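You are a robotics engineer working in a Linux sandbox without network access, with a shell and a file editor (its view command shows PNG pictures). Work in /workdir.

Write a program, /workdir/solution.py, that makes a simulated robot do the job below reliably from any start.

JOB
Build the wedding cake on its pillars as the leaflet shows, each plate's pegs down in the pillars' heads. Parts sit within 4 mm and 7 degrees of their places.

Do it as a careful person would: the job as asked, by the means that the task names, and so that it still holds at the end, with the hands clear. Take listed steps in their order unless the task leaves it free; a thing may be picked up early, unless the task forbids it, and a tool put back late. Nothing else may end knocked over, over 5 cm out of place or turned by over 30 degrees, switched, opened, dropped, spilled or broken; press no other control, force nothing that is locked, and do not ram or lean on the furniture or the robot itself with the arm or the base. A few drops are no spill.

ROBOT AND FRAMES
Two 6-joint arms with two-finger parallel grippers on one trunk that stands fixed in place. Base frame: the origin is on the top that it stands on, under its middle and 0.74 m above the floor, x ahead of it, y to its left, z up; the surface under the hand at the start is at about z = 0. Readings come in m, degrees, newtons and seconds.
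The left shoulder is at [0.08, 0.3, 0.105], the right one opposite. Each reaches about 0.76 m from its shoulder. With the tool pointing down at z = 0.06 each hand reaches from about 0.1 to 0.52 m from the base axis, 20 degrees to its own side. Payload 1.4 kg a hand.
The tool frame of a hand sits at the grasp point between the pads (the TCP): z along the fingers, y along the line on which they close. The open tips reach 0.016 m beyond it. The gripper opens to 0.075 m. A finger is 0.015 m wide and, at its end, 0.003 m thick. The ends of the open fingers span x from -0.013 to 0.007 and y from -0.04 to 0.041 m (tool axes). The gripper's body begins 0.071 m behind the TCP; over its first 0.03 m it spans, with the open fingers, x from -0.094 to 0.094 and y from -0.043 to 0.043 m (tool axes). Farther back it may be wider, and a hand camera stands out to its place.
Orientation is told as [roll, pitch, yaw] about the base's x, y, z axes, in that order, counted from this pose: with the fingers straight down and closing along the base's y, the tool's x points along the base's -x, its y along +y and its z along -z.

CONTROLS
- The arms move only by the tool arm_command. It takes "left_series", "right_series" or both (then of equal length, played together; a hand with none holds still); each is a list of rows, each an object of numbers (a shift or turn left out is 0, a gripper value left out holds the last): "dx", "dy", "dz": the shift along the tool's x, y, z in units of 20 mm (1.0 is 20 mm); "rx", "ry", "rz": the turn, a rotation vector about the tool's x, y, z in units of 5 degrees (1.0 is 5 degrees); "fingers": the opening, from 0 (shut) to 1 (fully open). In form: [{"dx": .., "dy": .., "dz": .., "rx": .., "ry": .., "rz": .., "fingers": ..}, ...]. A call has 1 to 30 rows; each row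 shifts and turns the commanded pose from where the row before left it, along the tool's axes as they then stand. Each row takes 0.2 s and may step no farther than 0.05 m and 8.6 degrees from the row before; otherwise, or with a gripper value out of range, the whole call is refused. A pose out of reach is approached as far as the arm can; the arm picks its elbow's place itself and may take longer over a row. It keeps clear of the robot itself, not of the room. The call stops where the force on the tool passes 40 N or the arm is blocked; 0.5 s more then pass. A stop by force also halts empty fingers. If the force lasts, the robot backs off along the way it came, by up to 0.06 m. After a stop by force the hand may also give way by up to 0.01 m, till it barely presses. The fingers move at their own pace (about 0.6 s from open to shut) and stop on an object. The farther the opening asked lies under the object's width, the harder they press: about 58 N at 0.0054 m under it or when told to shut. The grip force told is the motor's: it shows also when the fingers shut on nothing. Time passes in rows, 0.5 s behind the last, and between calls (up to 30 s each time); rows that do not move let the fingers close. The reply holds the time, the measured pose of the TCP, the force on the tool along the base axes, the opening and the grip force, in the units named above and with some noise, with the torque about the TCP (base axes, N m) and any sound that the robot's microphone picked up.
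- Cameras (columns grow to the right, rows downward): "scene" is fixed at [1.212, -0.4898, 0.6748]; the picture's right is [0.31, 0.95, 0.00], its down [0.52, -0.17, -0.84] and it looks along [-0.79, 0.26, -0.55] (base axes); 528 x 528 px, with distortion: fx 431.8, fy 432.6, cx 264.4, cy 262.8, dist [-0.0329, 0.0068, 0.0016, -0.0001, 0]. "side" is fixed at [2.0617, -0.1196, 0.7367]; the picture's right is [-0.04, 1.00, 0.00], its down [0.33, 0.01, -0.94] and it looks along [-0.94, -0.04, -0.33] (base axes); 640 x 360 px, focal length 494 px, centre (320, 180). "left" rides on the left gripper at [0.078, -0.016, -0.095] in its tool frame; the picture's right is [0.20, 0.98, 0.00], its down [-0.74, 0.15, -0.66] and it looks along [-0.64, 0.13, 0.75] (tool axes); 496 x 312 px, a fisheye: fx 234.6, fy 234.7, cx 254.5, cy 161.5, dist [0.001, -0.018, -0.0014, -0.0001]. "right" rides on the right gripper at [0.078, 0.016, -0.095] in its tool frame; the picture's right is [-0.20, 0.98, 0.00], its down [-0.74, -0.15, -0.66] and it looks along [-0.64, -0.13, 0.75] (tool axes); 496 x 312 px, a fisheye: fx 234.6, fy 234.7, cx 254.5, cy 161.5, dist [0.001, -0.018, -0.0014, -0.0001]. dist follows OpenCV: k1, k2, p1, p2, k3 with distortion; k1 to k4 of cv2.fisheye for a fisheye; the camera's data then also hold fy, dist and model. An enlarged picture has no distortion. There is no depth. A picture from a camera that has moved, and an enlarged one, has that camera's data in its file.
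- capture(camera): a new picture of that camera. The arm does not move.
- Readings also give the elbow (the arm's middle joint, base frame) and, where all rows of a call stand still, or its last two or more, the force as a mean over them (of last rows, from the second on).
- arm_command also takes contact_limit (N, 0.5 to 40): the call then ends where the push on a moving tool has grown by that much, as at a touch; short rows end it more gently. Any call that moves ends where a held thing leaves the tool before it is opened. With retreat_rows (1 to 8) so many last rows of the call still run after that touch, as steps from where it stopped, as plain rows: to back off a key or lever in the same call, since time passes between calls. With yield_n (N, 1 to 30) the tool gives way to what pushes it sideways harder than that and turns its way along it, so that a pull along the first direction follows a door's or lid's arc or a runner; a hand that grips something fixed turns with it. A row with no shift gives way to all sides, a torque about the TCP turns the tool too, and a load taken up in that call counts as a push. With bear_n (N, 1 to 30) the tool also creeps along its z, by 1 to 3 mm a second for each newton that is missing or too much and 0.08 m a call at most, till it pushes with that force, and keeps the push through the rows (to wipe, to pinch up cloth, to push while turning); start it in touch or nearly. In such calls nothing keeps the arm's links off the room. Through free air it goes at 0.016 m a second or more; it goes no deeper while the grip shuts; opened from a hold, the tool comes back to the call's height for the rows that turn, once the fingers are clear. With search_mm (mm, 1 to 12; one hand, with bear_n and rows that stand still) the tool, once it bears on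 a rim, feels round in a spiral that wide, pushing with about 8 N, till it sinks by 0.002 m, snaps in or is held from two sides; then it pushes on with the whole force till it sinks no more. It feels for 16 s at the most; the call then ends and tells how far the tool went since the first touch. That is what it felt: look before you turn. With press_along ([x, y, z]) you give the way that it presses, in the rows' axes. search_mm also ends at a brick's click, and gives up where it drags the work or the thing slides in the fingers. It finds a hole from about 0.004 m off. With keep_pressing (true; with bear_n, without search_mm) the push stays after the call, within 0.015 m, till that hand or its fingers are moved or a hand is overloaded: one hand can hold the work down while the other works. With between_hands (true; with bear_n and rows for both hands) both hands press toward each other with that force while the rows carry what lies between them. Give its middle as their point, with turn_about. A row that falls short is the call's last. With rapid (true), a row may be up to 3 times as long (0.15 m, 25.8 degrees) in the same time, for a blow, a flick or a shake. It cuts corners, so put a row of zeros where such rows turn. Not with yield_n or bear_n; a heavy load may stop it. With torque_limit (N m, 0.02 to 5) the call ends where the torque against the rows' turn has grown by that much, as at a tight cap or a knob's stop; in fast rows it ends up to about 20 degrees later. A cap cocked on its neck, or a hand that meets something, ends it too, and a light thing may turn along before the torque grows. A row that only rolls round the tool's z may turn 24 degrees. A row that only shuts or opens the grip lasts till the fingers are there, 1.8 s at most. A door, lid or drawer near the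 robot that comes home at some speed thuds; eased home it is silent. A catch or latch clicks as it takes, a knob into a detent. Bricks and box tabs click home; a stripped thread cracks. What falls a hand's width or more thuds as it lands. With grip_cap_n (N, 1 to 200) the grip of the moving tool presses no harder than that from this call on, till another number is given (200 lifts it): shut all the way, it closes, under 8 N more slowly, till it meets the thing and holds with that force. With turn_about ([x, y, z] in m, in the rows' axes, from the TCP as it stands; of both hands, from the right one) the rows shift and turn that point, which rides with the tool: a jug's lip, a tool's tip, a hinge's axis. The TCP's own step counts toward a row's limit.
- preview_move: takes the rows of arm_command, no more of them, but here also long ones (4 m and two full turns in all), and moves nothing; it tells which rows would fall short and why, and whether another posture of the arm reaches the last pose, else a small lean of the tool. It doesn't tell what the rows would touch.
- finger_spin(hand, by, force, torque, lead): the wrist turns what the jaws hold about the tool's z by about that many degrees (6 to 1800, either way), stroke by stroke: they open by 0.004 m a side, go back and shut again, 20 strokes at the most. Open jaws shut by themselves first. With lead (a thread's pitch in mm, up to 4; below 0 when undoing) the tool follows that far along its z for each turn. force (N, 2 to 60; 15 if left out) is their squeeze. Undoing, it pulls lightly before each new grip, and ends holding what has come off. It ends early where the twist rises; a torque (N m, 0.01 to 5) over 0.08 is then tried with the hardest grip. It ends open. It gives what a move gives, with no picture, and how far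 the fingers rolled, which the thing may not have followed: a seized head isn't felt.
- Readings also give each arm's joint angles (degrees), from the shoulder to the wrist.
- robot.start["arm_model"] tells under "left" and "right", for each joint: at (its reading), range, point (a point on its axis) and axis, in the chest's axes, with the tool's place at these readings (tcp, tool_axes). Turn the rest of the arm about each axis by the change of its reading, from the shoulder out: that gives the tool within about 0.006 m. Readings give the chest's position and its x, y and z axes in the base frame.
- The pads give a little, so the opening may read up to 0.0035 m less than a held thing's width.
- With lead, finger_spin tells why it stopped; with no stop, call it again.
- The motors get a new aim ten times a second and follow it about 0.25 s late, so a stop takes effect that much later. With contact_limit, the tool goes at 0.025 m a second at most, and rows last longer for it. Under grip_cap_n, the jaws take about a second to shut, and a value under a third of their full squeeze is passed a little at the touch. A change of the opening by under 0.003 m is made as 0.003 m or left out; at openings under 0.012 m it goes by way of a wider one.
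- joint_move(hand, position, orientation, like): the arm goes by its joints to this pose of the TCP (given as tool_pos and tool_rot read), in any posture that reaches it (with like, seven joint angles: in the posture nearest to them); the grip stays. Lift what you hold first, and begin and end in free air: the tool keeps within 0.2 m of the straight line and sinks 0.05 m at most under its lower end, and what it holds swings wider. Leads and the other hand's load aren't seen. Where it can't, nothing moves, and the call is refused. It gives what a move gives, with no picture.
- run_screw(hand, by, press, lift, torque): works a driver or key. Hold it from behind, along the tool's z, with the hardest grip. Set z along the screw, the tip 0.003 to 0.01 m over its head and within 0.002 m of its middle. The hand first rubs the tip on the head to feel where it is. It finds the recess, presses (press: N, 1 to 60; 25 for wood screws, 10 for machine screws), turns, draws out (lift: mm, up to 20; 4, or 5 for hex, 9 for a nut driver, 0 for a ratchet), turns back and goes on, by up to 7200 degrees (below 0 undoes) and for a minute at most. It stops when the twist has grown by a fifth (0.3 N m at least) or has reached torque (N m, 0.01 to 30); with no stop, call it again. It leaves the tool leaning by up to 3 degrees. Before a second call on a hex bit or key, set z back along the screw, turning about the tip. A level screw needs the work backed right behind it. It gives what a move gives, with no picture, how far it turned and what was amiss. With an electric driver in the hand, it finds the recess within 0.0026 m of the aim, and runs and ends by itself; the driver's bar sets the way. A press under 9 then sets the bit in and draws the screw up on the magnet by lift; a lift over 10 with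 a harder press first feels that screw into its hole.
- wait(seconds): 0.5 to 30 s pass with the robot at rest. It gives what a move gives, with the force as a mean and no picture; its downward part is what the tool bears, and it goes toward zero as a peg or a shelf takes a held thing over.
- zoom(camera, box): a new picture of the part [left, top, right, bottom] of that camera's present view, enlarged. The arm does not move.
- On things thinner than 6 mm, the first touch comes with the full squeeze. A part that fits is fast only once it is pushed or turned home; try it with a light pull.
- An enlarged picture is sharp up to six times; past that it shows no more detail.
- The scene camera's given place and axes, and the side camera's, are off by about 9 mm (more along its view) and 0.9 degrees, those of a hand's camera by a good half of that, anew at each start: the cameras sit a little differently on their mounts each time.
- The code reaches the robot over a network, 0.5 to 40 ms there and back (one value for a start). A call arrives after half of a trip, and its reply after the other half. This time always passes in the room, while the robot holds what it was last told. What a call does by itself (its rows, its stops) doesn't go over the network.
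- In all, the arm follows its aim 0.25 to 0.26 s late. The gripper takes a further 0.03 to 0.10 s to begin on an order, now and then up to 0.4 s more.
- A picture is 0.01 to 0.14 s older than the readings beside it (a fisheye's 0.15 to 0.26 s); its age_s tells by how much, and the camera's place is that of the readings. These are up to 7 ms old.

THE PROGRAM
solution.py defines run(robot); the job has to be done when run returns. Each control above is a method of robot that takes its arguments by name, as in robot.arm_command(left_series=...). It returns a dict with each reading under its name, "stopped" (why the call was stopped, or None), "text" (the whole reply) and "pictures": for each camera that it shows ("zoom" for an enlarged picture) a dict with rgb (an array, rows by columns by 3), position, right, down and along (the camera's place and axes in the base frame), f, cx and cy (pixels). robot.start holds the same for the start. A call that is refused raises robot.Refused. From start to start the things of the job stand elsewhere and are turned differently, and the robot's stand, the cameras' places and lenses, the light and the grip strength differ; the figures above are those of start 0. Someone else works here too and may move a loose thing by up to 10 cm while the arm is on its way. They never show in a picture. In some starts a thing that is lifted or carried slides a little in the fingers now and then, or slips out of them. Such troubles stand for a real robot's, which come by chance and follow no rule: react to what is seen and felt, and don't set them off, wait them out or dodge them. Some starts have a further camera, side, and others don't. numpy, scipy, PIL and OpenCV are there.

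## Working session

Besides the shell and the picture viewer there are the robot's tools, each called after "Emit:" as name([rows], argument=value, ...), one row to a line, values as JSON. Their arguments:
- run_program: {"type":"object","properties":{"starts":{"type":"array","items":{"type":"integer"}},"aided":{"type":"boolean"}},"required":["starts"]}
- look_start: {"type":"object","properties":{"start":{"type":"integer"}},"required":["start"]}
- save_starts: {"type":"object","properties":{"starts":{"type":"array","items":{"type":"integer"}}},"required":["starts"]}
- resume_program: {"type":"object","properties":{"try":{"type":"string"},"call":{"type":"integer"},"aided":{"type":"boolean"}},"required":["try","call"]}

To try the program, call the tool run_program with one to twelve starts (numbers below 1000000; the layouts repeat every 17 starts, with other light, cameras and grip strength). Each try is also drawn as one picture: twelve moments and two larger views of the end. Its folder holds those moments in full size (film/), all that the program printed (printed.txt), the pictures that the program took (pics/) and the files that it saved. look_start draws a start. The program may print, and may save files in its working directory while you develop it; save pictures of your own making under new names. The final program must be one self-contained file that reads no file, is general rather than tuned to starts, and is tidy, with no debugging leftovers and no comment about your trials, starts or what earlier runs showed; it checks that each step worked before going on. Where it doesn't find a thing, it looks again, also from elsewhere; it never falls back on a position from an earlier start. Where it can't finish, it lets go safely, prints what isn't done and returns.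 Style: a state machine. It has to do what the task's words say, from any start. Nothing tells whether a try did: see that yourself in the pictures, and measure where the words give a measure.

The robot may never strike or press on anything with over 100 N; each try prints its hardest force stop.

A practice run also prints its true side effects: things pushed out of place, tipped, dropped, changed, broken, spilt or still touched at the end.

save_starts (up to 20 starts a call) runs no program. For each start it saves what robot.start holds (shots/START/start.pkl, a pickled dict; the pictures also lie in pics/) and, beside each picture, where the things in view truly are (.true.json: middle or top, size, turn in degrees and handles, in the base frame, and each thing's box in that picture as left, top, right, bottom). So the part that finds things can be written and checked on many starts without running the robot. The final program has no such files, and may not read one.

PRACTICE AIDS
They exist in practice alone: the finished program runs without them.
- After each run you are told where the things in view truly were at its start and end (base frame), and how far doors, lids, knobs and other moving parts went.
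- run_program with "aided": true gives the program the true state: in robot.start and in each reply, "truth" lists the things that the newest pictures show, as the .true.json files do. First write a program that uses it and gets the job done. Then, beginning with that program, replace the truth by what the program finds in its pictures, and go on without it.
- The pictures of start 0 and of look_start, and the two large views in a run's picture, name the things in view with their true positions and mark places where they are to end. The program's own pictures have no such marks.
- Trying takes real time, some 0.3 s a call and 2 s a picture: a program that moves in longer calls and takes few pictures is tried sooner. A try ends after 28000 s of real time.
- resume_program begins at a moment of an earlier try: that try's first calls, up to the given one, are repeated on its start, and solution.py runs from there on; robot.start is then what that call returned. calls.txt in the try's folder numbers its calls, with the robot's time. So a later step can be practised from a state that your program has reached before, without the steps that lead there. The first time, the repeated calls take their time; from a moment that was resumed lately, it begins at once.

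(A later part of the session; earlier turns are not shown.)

Emit:
run_program(starts=[0,3,5,12,13,16], aided=true)

```text
start 0: the program ran to its end; ended at 612 s after 474 calls; force stops 0; side effects: none; picture: runs/016_start0/film.png
truly, at the start (base frame, m): bottom cake tier middle [0.376, -0.157, 0.036], turned 133.0 degrees; middle cake tier middle [0.599, -0.284, 0.034], turned 138.0 degrees; top cake tier middle [0.46, -0.392, 0.031], turned 131.0 degrees; tall cake pillar middle [0.278, -0.017, 0.048], turned -48.0 degrees; tall cake pillar middle [0.238, 0.028, 0.048], turned -48.0 degrees; tall cake pillar middle [0.198, 0.073, 0.048], turned -48.0 degrees; short cake pillar middle [0.323, 0.023, 0.04], turned -48.0 degrees; short cake pillar middle [0.283, 0.068, 0.04], turned -48.0 degrees; short cake pillar middle [0.243, 0.113, 0.04], turned -48.0 degrees; rose posy middle [0.198, -0.094, 0.04], turned -41.0 degrees; heart topper middle [0.13, -0.035, 0.048], turned 139.0 degrees; pillar block middle [0.261, 0.048, 0.016], turned 132.0 degrees; leaflet middle [0.388, -0.636, 0.133], turned 147.0 degrees; trimmings block middle [0.164, -0.065, 0.016], turned 139.0 degrees
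truly, at the end (base frame, m): bottom cake tier middle [0.376, -0.157, 0.036], turned 133.0 degrees; middle cake tier middle [0.561, -0.314, 0.034], turned 127.0 degrees; top cake tier middle [0.552, -0.46, 0.031], turned 125.0 degrees; tall cake pillar middle [0.278, -0.017, 0.048], turned -48.0 degrees; tall cake pillar middle [0.238, 0.028, 0.048], turned -48.0 degrees; tall cake pillar middle [0.198, 0.073, 0.048], turned -48.0 degrees; short cake pillar middle [0.323, 0.023, 0.04], turned -48.0 degrees; short cake pillar middle [0.283, 0.068, 0.04], turned -48.0 degrees; short cake pillar middle [0.243, 0.113, 0.04], turned -48.0 degrees; rose posy middle [0.198, -0.094, 0.04], turned -41.0 degrees; heart topper middle [0.13, -0.035, 0.048], turned 139.0 degrees

start 3: the program ran to its end; ended at 589 s after 459 calls; force stops 3, the hardest at 40 N; side effects: none; picture: runs/016_start3/film.png
truly, at the start (base frame, m): bottom cake tier middle [0.351, -0.162, 0.036], turned 135.0 degrees; middle cake tier middle [0.604, -0.277, 0.034], turned 132.0 degrees; top cake tier middle [0.458, -0.389, 0.031], turned 130.0 degrees; tall cake pillar middle [0.264, 0.035, 0.048], turned -38.0 degrees; tall cake pillar middle [0.217, 0.072, 0.048], turned -38.0 degrees; tall cake pillar middle [0.169, 0.109, 0.048], turned -38.0 degrees; short cake pillar middle [0.301, 0.083, 0.04], turned -38.0 degrees; short cake pillar middle [0.253, 0.12, 0.04], turned -38.0 degrees; short cake pillar middle [0.206, 0.156, 0.04], turned -38.0 degrees; rose posy middle [0.144, -0.016, 0.04], turned -65.0 degrees; heart topper middle [0.105, 0.066, 0.048], turned 115.0 degrees; pillar block middle [0.235, 0.096, 0.016], turned 142.0 degrees; leaflet middle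 [0.398, -0.591, 0.133], turned 134.0 degrees; trimmings block middle [0.124, 0.025, 0.016], turned 115.0 degrees
truly, at the end (base frame, m): bottom cake tier middle [0.351, -0.162, 0.036], turned 135.0 degrees; middle cake tier middle [0.567, -0.282, 0.034], turned 120.0 degrees; top cake tier middle [0.577, -0.456, 0.031], turned 132.0 degrees; tall cake pillar middle [0.264, 0.035, 0.048], turned -38.0 degrees; tall cake pillar middle [0.217, 0.072, 0.048], turned -38.0 degrees; tall cake pillar middle [0.169, 0.109, 0.048], turned -38.0 degrees; short cake pillar middle [0.301, 0.083, 0.04], turned -38.0 degrees; short cake pillar middle [0.253, 0.12, 0.04], turned -38.0 degrees; short cake pillar middle [0.206, 0.156, 0.04], turned -38.0 degrees; rose posy middle [0.144, -0.016, 0.04], turned -65.0 degrees; heart topper middle [0.105, 0.066, 0.048], turned 115.0 degrees; leaflet middle [0.391, -0.593, 0.133], turned 136.0 degrees

start 5: the program ran to its end; ended at 479 s after 366 calls; force stops 5, the hardest at 40 N; side effects: none; picture: runs/016_start5/film.png
truly, at the start (base frame, m): bottom cake tier middle [0.368, -0.205, 0.036], turned 132.0 degrees; middle cake tier middle [0.655, -0.324, 0.034], turned 142.0 degrees; top cake tier middle [0.482, -0.439, 0.031], turned 127.0 degrees; tall cake pillar middle [0.261, 0.009, 0.048], turned -48.0 degrees; tall cake pillar middle [0.221, 0.053, 0.048], turned -48.0 degrees; tall cake pillar middle [0.18, 0.097, 0.048], turned -48.0 degrees; short cake pillar middle [0.305, 0.049, 0.04], turned -48.0 degrees; short cake pillar middle [0.265, 0.093, 0.04], turned -48.0 degrees; short cake pillar middle [0.225, 0.138, 0.04], turned -48.0 degrees; rose posy middle [0.165, -0.115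, 0.04], turned -71.0 degrees; heart topper middle [0.136, -0.03, 0.048], turned 109.0 degrees; leaflet middle [0.284, -0.515, 0.133], turned 139.0 degrees; pillar block middle [0.243, 0.073, 0.016], turned 132.0 degrees; trimmings block middle [0.15, -0.073, 0.016], turned 109.0 degrees
truly, at the end (base frame, m): bottom cake tier middle [0.368, -0.205, 0.036], turned 132.0 degrees; middle cake tier middle [0.64, -0.313, 0.034], turned 135.0 degrees; top cake tier middle [0.482, -0.439, 0.031], turned 127.0 degrees; tall cake pillar middle [0.261, 0.009, 0.048], turned -48.0 degrees; tall cake pillar middle [0.221, 0.053, 0.048], turned -48.0 degrees; tall cake pillar middle [0.18, 0.097, 0.048], turned -48.0 degrees; short cake pillar middle [0.305, 0.049, 0.04], turned -48.0 degrees; short cake pillar middle [0.265, 0.093, 0.04], turned -48.0 degrees; short cake pillar middle [0.225, 0.138, 0.04], turned -48.0 degrees; rose posy middle [0.165, -0.115, 0.04], turned -71.0 degrees; heart topper middle [0.136, -0.03, 0.048], turned 109.0 degrees; leaflet middle [0.282, -0.529, 0.133], turned 141.0 degrees

start 12: the program ran to its end; ended at 578 s after 440 calls; force stops 2, the hardest at 48 N; side effects: none; picture: runs/016_start12/film.png
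truly, at the start (base frame, m): bottom cake tier middle [0.343, -0.127, 0.036], turned 140.0 degrees; middle cake tier middle [0.583, -0.271, 0.034], turned 132.0 degrees; top cake tier middle [0.378, -0.421, 0.031], turned 131.0 degrees; tall cake pillar middle [0.266, 0.052, 0.048], turned -36.0 degrees; tall cake pillar middle [0.218, 0.088, 0.048], turned -36.0 degrees; tall cake pillar middle [0.169, 0.123, 0.048], turned -36.0 degrees; short cake pillar middle [0.301, 0.101, 0.04], turned -36.0 degrees; short cake pillar middle [0.253, 0.136, 0.04], turned -36.0 degrees; short cake pillar middle [0.205, 0.172, 0.04], turned -36.0 degrees; rose posy middle [0.158, -0.026, 0.04], turned -59.0 degrees; heart topper middle [0.112, 0.052, 0.048], turned 121.0 degrees; pillar block middle [0.235, 0.112, 0.016], turned 144.0 degrees; leaflet middle [0.286, -0.641, 0.133], turned 136.0 degrees; trimmings block middle [0.135, 0.013, 0.016], turned 121.0 degrees
truly, at the end (base frame, m): bottom cake tier middle [0.343, -0.127, 0.036], turned 140.0 degrees; middle cake tier middle [0.549, -0.302, 0.034], turned 118.0 degrees; top cake tier middle [0.375, -0.424, 0.031], turned 130.0 degrees; tall cake pillar middle [0.266, 0.052, 0.048], turned -36.0 degrees; tall cake pillar middle [0.218, 0.088, 0.048], turned -36.0 degrees; tall cake pillar middle [0.169, 0.123, 0.048], turned -36.0 degrees; short cake pillar middle [0.301, 0.101, 0.04], turned -36.0 degrees; short cake pillar middle [0.253, 0.136, 0.04], turned -36.0 degrees; short cake pillar middle [0.205, 0.172, 0.04], turned -36.0 degrees; rose posy middle [0.158, -0.026, 0.04], turned -59.0 degrees; heart topper middle [0.112, 0.052, 0.048], turned 121.0 degrees

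start 13: the program ran to its end; ended at 646 s after 505 calls; force stops 0; side effects: none; picture: runs/016_start13/film.png
truly, at the start (base frame, m): bottom cake tier middle [0.382, -0.122, 0.036], turned 134.0 degrees; middle cake tier middle [0.58, -0.257, 0.034], turned 139.0 degrees; top cake tier middle [0.426, -0.36, 0.031], turned 136.0 degrees; tall cake pillar middle [0.29, 0.031, 0.048], turned -40.0 degrees; tall cake pillar middle [0.244, 0.069, 0.048], turned -40.0 degrees; tall cake pillar middle [0.198, 0.108, 0.048], turned -40.0 degrees; short cake pillar middle [0.328, 0.077, 0.04], turned -40.0 degrees; short cake pillar middle [0.282, 0.115, 0.04], turned -40.0 degrees; short cake pillar middle [0.236, 0.154, 0.04], turned -40.0 degrees; rose posy middle [0.178, -0.05, 0.04], turned -78.0 degrees; heart topper middle [0.159, 0.038, 0.048], turned 102.0 degrees; pillar block middle [0.263, 0.092, 0.016], turned 140.0 degrees; leaflet middle [0.386, -0.644, 0.133], turned 151.0 degrees; trimmings block middle [0.169, -0.006, 0.016], turned 102.0 degrees
truly, at the end (base frame, m): bottom cake tier middle [0.382, -0.122, 0.036], turned 134.0 degrees; middle cake tier middle [0.53, -0.272, 0.034], turned 133.0 degrees; top cake tier middle [0.513, -0.41, 0.032], turned 144.0 degrees; tall cake pillar middle [0.29, 0.031, 0.048], turned -40.0 degrees; tall cake pillar middle [0.244, 0.069, 0.048], turned -40.0 degrees; tall cake pillar middle [0.198, 0.108, 0.048], turned -40.0 degrees; short cake pillar middle [0.328, 0.077, 0.04], turned -40.0 degrees; short cake pillar middle [0.282, 0.115, 0.04], turned -40.0 degrees; short cake pillar middle [0.236, 0.154, 0.04], turned -40.0 degrees; rose posy middle [0.178, -0.05, 0.04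], turned -78.0 degrees; heart topper middle [0.159, 0.038, 0.048], turned 102.0 degrees

start 16: the program ran to its end; ended at 643 s after 502 calls; force stops 0; side effects: none; picture: runs/016_start16/film.png
truly, at the start (base frame, m): bottom cake tier middle [0.395, -0.109, 0.036], turned 137.0 degrees; middle cake tier middle [0.605, -0.301, 0.034], turned 141.0 degrees; top cake tier middle [0.428, -0.364, 0.031], turned 135.0 degrees; tall cake pillar middle [0.301, 0.037, 0.048], turned -28.0 degrees; tall cake pillar middle [0.248, 0.066, 0.048], turned -28.0 degrees; tall cake pillar middle [0.195, 0.094, 0.048], turned -28.0 degrees; short cake pillar middle [0.329, 0.09, 0.04], turned -28.0 degrees; short cake pillar middle [0.277, 0.118, 0.04], turned -28.0 degrees; short cake pillar middle [0.224, 0.147, 0.04], turned -28.0 degrees; rose posy middle [0.149, -0.146, 0.04], turned -52.0 degrees; heart topper middle [0.093, -0.076, 0.048], turned 128.0 degrees; pillar block middle [0.262, 0.092, 0.016], turned 152.0 degrees; leaflet middle [0.347, -0.611, 0.133], turned 141.0 degrees; trimmings block middle [0.121, -0.111, 0.016], turned 128.0 degrees
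truly, at the end (base frame, m): bottom cake tier middle [0.395, -0.109, 0.036], turned 137.0 degrees; middle cake tier middle [0.559, -0.298, 0.034], turned 142.0 degrees; top cake tier middle [0.495, -0.456, 0.031], turned 131.0 degrees; tall cake pillar middle [0.301, 0.037, 0.048], turned -28.0 degrees; tall cake pillar middle [0.248, 0.066, 0.048], turned -28.0 degrees; tall cake pillar middle [0.195, 0.094, 0.048], turned -28.0 degrees; short cake pillar middle [0.329, 0.09, 0.04], turned -28.0 degrees; short cake pillar middle [0.277, 0.118, 0.04], turned -28.0 degrees; short cake pillar middle [0.224, 0.147, 0.04], turned -28.0 degrees; rose posy middle [0.149, -0.146, 0.04], turned -52.0 degrees; heart topper middle [0.093, -0.076, 0.048], turned 128.0 degrees; pillar block middle [0.262, 0.092, 0.016], turned 152.0 degrees; leaflet middle [0.347, -0.611, 0.133], turned 141.0 degrees
```

```bash
cd /workdir/runs; for s in 0 3 5 12 13 16; do echo "--- $s"; grep -E 'GEO|PLAN' 016_start$s/log.txt | sed -E 's/GEO +//; s/ F [0-9.]+$//; s/ tier//' | awk '/^----/{printf "\n%s",$0;next} /^later/{printf " | later %s",$4;next} /^held/{printf " | held %s %s z%s rel %s",$2,$4,$6,$12;next} /^open/{printf " | %s up %s/%s lo %s/%s rel %s w%s",$2,$4,$6,$8,$10,$12,$14;next} {printf " %s",$0}' | cut -c1-200; echo; cat 016_start$s/printed.txt | tail -3; done
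```

```text
--- 0
     PLAN NUDGE 7.9 slope 70.0 head -30.0 up 0.0 ('top', 0.13)     PLAN PINCH 5.0 slope 25.0 head 28.0 up 0.9 (np.float64(0.0), np.float64(0.13))
---- middle hard skew 0 slope 25 | s0.75 up 16.7/17.8 lo 10.2/2.5 rel 23.2 w16.6 | held s0.78 13.0 z17.0 rel -1.0 | later 13.0
---- middle hard skew 25 slope 25 | s0.77 up 17.5/19.1 lo 11.3/2.9 rel 22.9 w17.6 | held s0.81 14.2 z17.2 rel -1.0 | later 12.5
---- middle cap10 skew 25 slope 25 | s0.81 up 17.2/18.5 lo 10.8/2.4 rel 23.6 w17.6 | held s0.78 13.6 z16.7 rel -1.2 | later 12.5
---- middle hard skew 45 slope 25 | s0.71 up 17.6/19.3 lo 12.8/3.0 rel 22.4 w17.6 | held s0.84 15.0 z17.2 rel -0.4 | later 15.3
---- middle cap10 skew 0 slope 25 | s0.93 up 17.6/18.6 lo 10.5/2.4 rel 23.6 w17.6 | held s0.65 11.4 z17.3 rel -1.0 | later 11.1
---- middle cap25 skew 45 slope 25 | s0.85 up 18.2/18.4 lo 13.3/2.3 rel 23.5 w17.6 | held s0.75 15.6 z17.1 rel -0.9 | later 15.6
---- top hard skew 0 slope 25 | s0.84 up 16.2/18.4 lo 9.1/2.3 rel 23.6 w17.6 | held s0.80 11.5 z16.6 rel 0.3 | later 11.4
---- top hard skew 30 slope 25 | s0.80 up 16.2/20.2 lo 10.1/4.3 rel 23.3 w17.3 | held s0.69 11.8 z18.5 rel 0.8 | later 11.8
---- top cap10 skew 30 slope 25 | s0.83 up 16.2/20.1 lo 10.2/4.2 rel 23.1 w17.3 | held s0.66 11.7 z19.0 rel 0.8 | later 11.7

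--- 3
     PLAN NUDGE 8.3 slope 70.0 head -30.0 up 0.0 ('top', 0.13)     PLAN PINCH 5.0 slope 25.0 head 28.0 up 0.9 (np.float64(0.0), np.float64(0.13))
---- middle hard skew 0 slope 25 | s0.83 up 16.5/18.1 lo 9.9/2.7 rel 23.2 w16.8 | held s0.77 11.8 z17.0 rel -1.1 | later 11.7
---- middle hard skew 25 slope 30 | s0.95 up 16.7/18.9 lo 8.8/2.7 rel 28.4 w18.5 | held s0.74 12.0 z16.7 rel -1.5 | later 11.9
---- middle cap10 skew 25 slope 30 | s0.96 up 16.7/18.8 lo 8.8/2.5 rel 28.3 w18.5 | held s0.73 11.5 z17.2 rel -1.5 | later 11.4
---- middle hard skew 45 slope 30 | s0.93 up 16.8/18.9 lo 10.7/2.7 rel 28.2 w18.4 | held s0.79 13.8 z17.2 rel -0.9 | later 13.8
---- middle cap10 skew 0 slope 30 | s0.96 up 16.4/18.8 lo 7.8/2.6 rel 27.9 w18.4 | held s0.77 10.3 z17.2 rel -1.2 | later 10.3
---- middle cap25 skew 45 slope 30 | s0.94 up 17.2/19.0 lo 11.1/2.7 rel 28.6 w18.5 | held s0.80 13.0 z17.2 rel -0.8 | later 13.0
---- top hard skew 0 slope 35 TROUBLE the right arm stopped: stopped in row 6 (right hand): the force on the tool passed its limit at 40 N (the readings are from after the stop); the commanded pose is
---- top hard skew 30 slope 35 TROUBLE the right arm stopped: stopped in row 4 (right hand): the force on the tool passed its limit at 40 N (the readings are from after the stop); the commanded pose i
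---- top cap10 skew 30 slope 35 TROUBLE the right arm stopped: stopped in row 3 (right hand): the force on the tool passed its limit at 40 N (the readings are from after the stop); the commanded pose 

--- 5
     PLAN PINCH 5.6 slope 25.0 head -52.0 up -0.9 (np.float64(0.0), np.float64(0.13))
---- middle hard skew 0 slope 35 TROUBLE the right arm stopped: stopped in row 6 (right hand): the force on the tool passed its limit at 40 N (the readings are from after the stop); the commanded pose
---- middle hard skew 25 slope 30 | s0.97 up 17.2/19.1 lo 9.5/3.3 rel 28.3 w17.9 | held s0.62 11.2 z18.5 rel -1.6 | later 11.7
---- middle cap10 skew 25 slope 30 | s0.92 up 17.3/19.4 lo 9.2/3.0 rel 28.4 w18.6 TROUBLE a pose is out of the right arm's reach
---- middle hard skew 45 slope 25 | s0.84 up 15.9/18.7 lo 10.8/2.7 rel 23.9 w17.5 | held s0.75 13.7 z17.7 rel -0.5 | later 13.6
---- middle cap10 skew 0 slope 40 TROUBLE the right arm stopped: stopped in row 6 (right hand): the force on the tool passed its limit at 40 N (the readings are from after the stop); the commanded pos
---- middle cap25 skew 45 slope 25 | s0.81 up 15.8/18.7 lo 10.8/2.7 rel 23.8 w17.5 | held s0.74 13.5 z17.7 rel -0.9 | later 13.2
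---- top hard skew 0 slope 40 TROUBLE the right arm stopped: stopped in row 3 (right hand): the force on the tool passed its limit at 40 N (the readings are from after the stop); the commanded pose is
---- top hard skew 30 slope 40 TROUBLE the right arm stopped: stopped in row 2 (right hand): the force on the tool passed its limit at 40 N (the readings are from after the stop); the commanded pose i
---- top cap10 skew 30 slope 40 TROUBLE the right arm stopped: stopped in row 3 (right hand): the force on the tool passed its limit at 40 N (the readings are from after the stop); the commanded pose 

--- 12
     PLAN PINCH 5.0 slope 25.0 head 40.0 up 0.9 (np.float64(0.0), np.float64(0.13))
---- middle hard skew 0 slope 30 | s0.81 up 17.1/18.8 lo 8.7/3.2 rel 28.4 w17.8 | held s0.75 10.7 z18.0 rel -0.8 | later 10.8
---- middle hard skew 25 slope 25 | s0.86 up 17.6/19.0 lo 11.3/3.1 rel 23.5 w17.4 | held s0.65 13.0 z18.4 rel -1.0 | later 12.7
---- middle cap10 skew 25 slope 30 | s0.80 up 17.1/19.4 lo 9.2/3.1 rel 28.2 w18.5 | held s0.75 11.5 z18.0 rel -1.2 | later 11.2
---- middle hard skew 45 slope 25 | s0.86 up 17.9/19.4 lo 12.8/3.5 rel 23.8 w17.4 | held s0.53 15.1 z18.3 rel -1.2 | later 15.1
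---- middle cap10 skew 0 slope 30 | s0.75 up 16.7/19.7 lo 7.9/3.4 rel 28.5 w18.5 | held s0.79 10.2 z18.3 rel -1.0 | later 10.3
---- middle cap25 skew 45 slope 25 | s0.79 up 15.2/19.2 lo 10.5/3.0 rel 23.1 w17.6 | held s0.63 12.7 z18.0 rel -0.6 | later 12.5 TROUBLE a pose is out of the right arm's reach
---- top hard skew 0 slope 30 | s0.77 up 15.7/20.8 lo 7.0/4.6 rel 28.2 w18.3 | held s0.71 9.7 z19.0 rel 1.3 | later 9.4
---- top hard skew 30 slope 35 TROUBLE the right arm stopped: stopped in row 3 (right hand): the force on the tool passed its limit at 48 N (the readings are from after the stop); the commanded pose i
---- top cap10 skew 30 slope 35 TROUBLE the right arm stopped: stopped in row 3 (right hand): the force on the tool passed its limit at 40 N (the readings are from after the stop); the commanded pose 

--- 13
     PLAN NUDGE 8.8 slope 70.0 head -30.0 up 0.0 ('top', 0.13)     PLAN PINCH 5.1 slope 25.0 head 20.0 up 0.9 (np.float64(0.0), np.float64(0.13))
---- middle hard skew 0 slope 25 | s0.90 up 16.4/19.3 lo 9.5/3.9 rel 24.3 w16.9 | held s0.74 12.3 z18.9 rel 0.3 | later 12.2
---- middle hard skew 25 slope 25 | s0.97 up 17.7/19.3 lo 11.2/3.2 rel 23.7 w17.6 | held s0.77 13.6 z17.6 rel -1.1 | later 13.5
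---- middle cap10 skew 25 slope 25 | s0.95 up 17.0/19.3 lo 10.5/3.1 rel 23.6 w17.6 | held s0.74 12.4 z18.2 rel -1.2 | later 12.4
---- middle hard skew 45 slope 25 | s0.94 up 17.1/19.7 lo 12.0/3.6 rel 23.6 w17.6 | held s0.81 14.5 z17.9 rel -0.5 | later 14.7
---- middle cap10 skew 0 slope 25 | s0.95 up 17.0/19.4 lo 9.9/3.2 rel 23.6 w17.6 | held s0.76 12.0 z17.3 rel -0.9 | later 12.0
---- middle cap25 skew 45 slope 25 | s0.92 up 16.8/19.1 lo 11.7/3.0 rel 23.6 w17.6 | held s0.76 14.9 z18.1 rel -0.5 | later 14.9
---- top hard skew 0 slope 25 | s0.89 up 17.1/19.5 lo 10.1/3.3 rel 23.4 w17.6 | held s0.79 11.5 z18.1 rel -0.2 | later 11.2
---- top hard skew 30 slope 25 | s0.88 up 17.8/19.1 lo 12.0/3.2 rel 23.4 w17.3 | held s0.83 12.6 z18.1 rel -0.2 | later 12.6
---- top cap10 skew 30 slope 25 | s0.88 up 17.9/18.8 lo 12.1/3.2 rel 23.1 w16.9 | held s0.81 13.9 z18.4 rel 0.1 | later 13.7

--- 16
     PLAN NUDGE 8.1 slope 70.0 head -45.0 up 0.0 ('top', 0.13)     PLAN PINCH 5.1 slope 25.0 head 12.0 up 0.9 (np.float64(0.0), np.float64(0.13))
---- middle hard skew 0 slope 25 | s0.90 up 16.9/18.1 lo 10.1/2.7 rel 23.9 w16.8 | held s0.84 12.0 z16.8 rel -0.9 | later 11.9
---- middle hard skew 25 slope 25 | s0.91 up 16.5/19.2 lo 10.4/3.1 rel 23.1 w17.5 | held s0.86 12.4 z17.2 rel -1.1 | later 12.6
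---- middle cap10 skew 25 slope 25 | s0.81 up 16.6/19.1 lo 10.5/3.0 rel 23.1 w17.5 | held s0.89 11.4 z17.2 rel -1.5 | later 11.5
---- middle hard skew 45 slope 25 | s0.82 up 16.7/19.2 lo 12.0/3.2 rel 23.2 w17.5 | held s0.94 13.7 z17.4 rel -0.6 | later 13.6
---- middle cap10 skew 0 slope 25 | s0.90 up 15.8/19.2 lo 9.0/3.0 rel 22.7 w17.5 | held s0.85 10.4 z16.9 rel -1.1 | later 10.4
---- middle cap25 skew 45 slope 25 | s0.88 up 17.0/18.9 lo 12.1/2.8 rel 23.2 w17.5 | held s0.85 14.4 z17.4 rel -0.6 | later 14.5
---- top hard skew 0 slope 25 | s0.78 up 15.8/19.6 lo 8.9/3.6 rel 23.2 w17.5 | held s0.81 11.9 z18.3 rel 0.7 | later 12.0
---- top hard skew 30 slope 25 | s0.83 up 16.7/19.6 lo 10.8/3.7 rel 23.5 w17.3 | held s0.78 12.5 z18.4 rel 0.2 | later 12.4
---- top cap10 skew 30 slope 25 | s0.83 up 16.3/19.4 lo 10.1/3.6 rel 24.1 w17.3 | held s0.80 13.4 z18.5 rel 0.3 | later 13.3
```

```bash
cd /workdir && ls && wc -l src/*.py && ls dev runs | head -100 && cat dev/mk.sh
```

```text
__pycache__
dev
old
pics
runs
shots
solution.py
src
start0
  122 src/a_geom.py
  165 src/b_kin.py
  103 src/c_shapes.py
  167 src/c_things.py
  138 src/d_vision.py
  206 src/e_arm.py
   45 src/f_eyes.py
  186 src/g_world.py
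  126 src/h_pilot.py
  153 src/i_plans.py
  356 src/j_job.py
 1767 total
dev:
base0.py
devhooks.py
dl.py
e1.py
e10.py
e2.py
e3.py
e4.py
e5.py
e6.py
e7.py
e8.py
e9.py
fake.py
fit0.py
fitparts.py
g1.py
g2.py
g3.py
g4.py
k1.py
k2.py
k3.py
lib.py
mk.sh
shapefit.py
t1.py
t10.py
t11.py
t12.py
t13.py
t14.py
t15.py
t16.py
t17.py
t18.py
t19.py
t2.py
t20.py
t21.py
t22.py
t23.py
t3.py
t4.py
t5.py
t6.py
trace.py
x0.py

runs:
002_start13
003_start11
004_start0
005_start16
006_start16
007_start16
007_start3
008_start0
008_start12
008_start13
009_start12
010_start13
011_start13
012_start13
013_start0
013_start1
013_start12
013_start16
013_start2
013_start9
014_start9
015_start0
015_start1
015_start11
015_start13
015_start16
015_start3
016_start0
016_start12
016_start13
016_start16
016_start3
016_start5
#!/bin/bash
cd /workdir; cat src/[a-z]_*.py dev/devhooks.py $(for f in "$@"; do echo dev/$f.py; done) > solution.py; python3 -m py_compile solution.py
```

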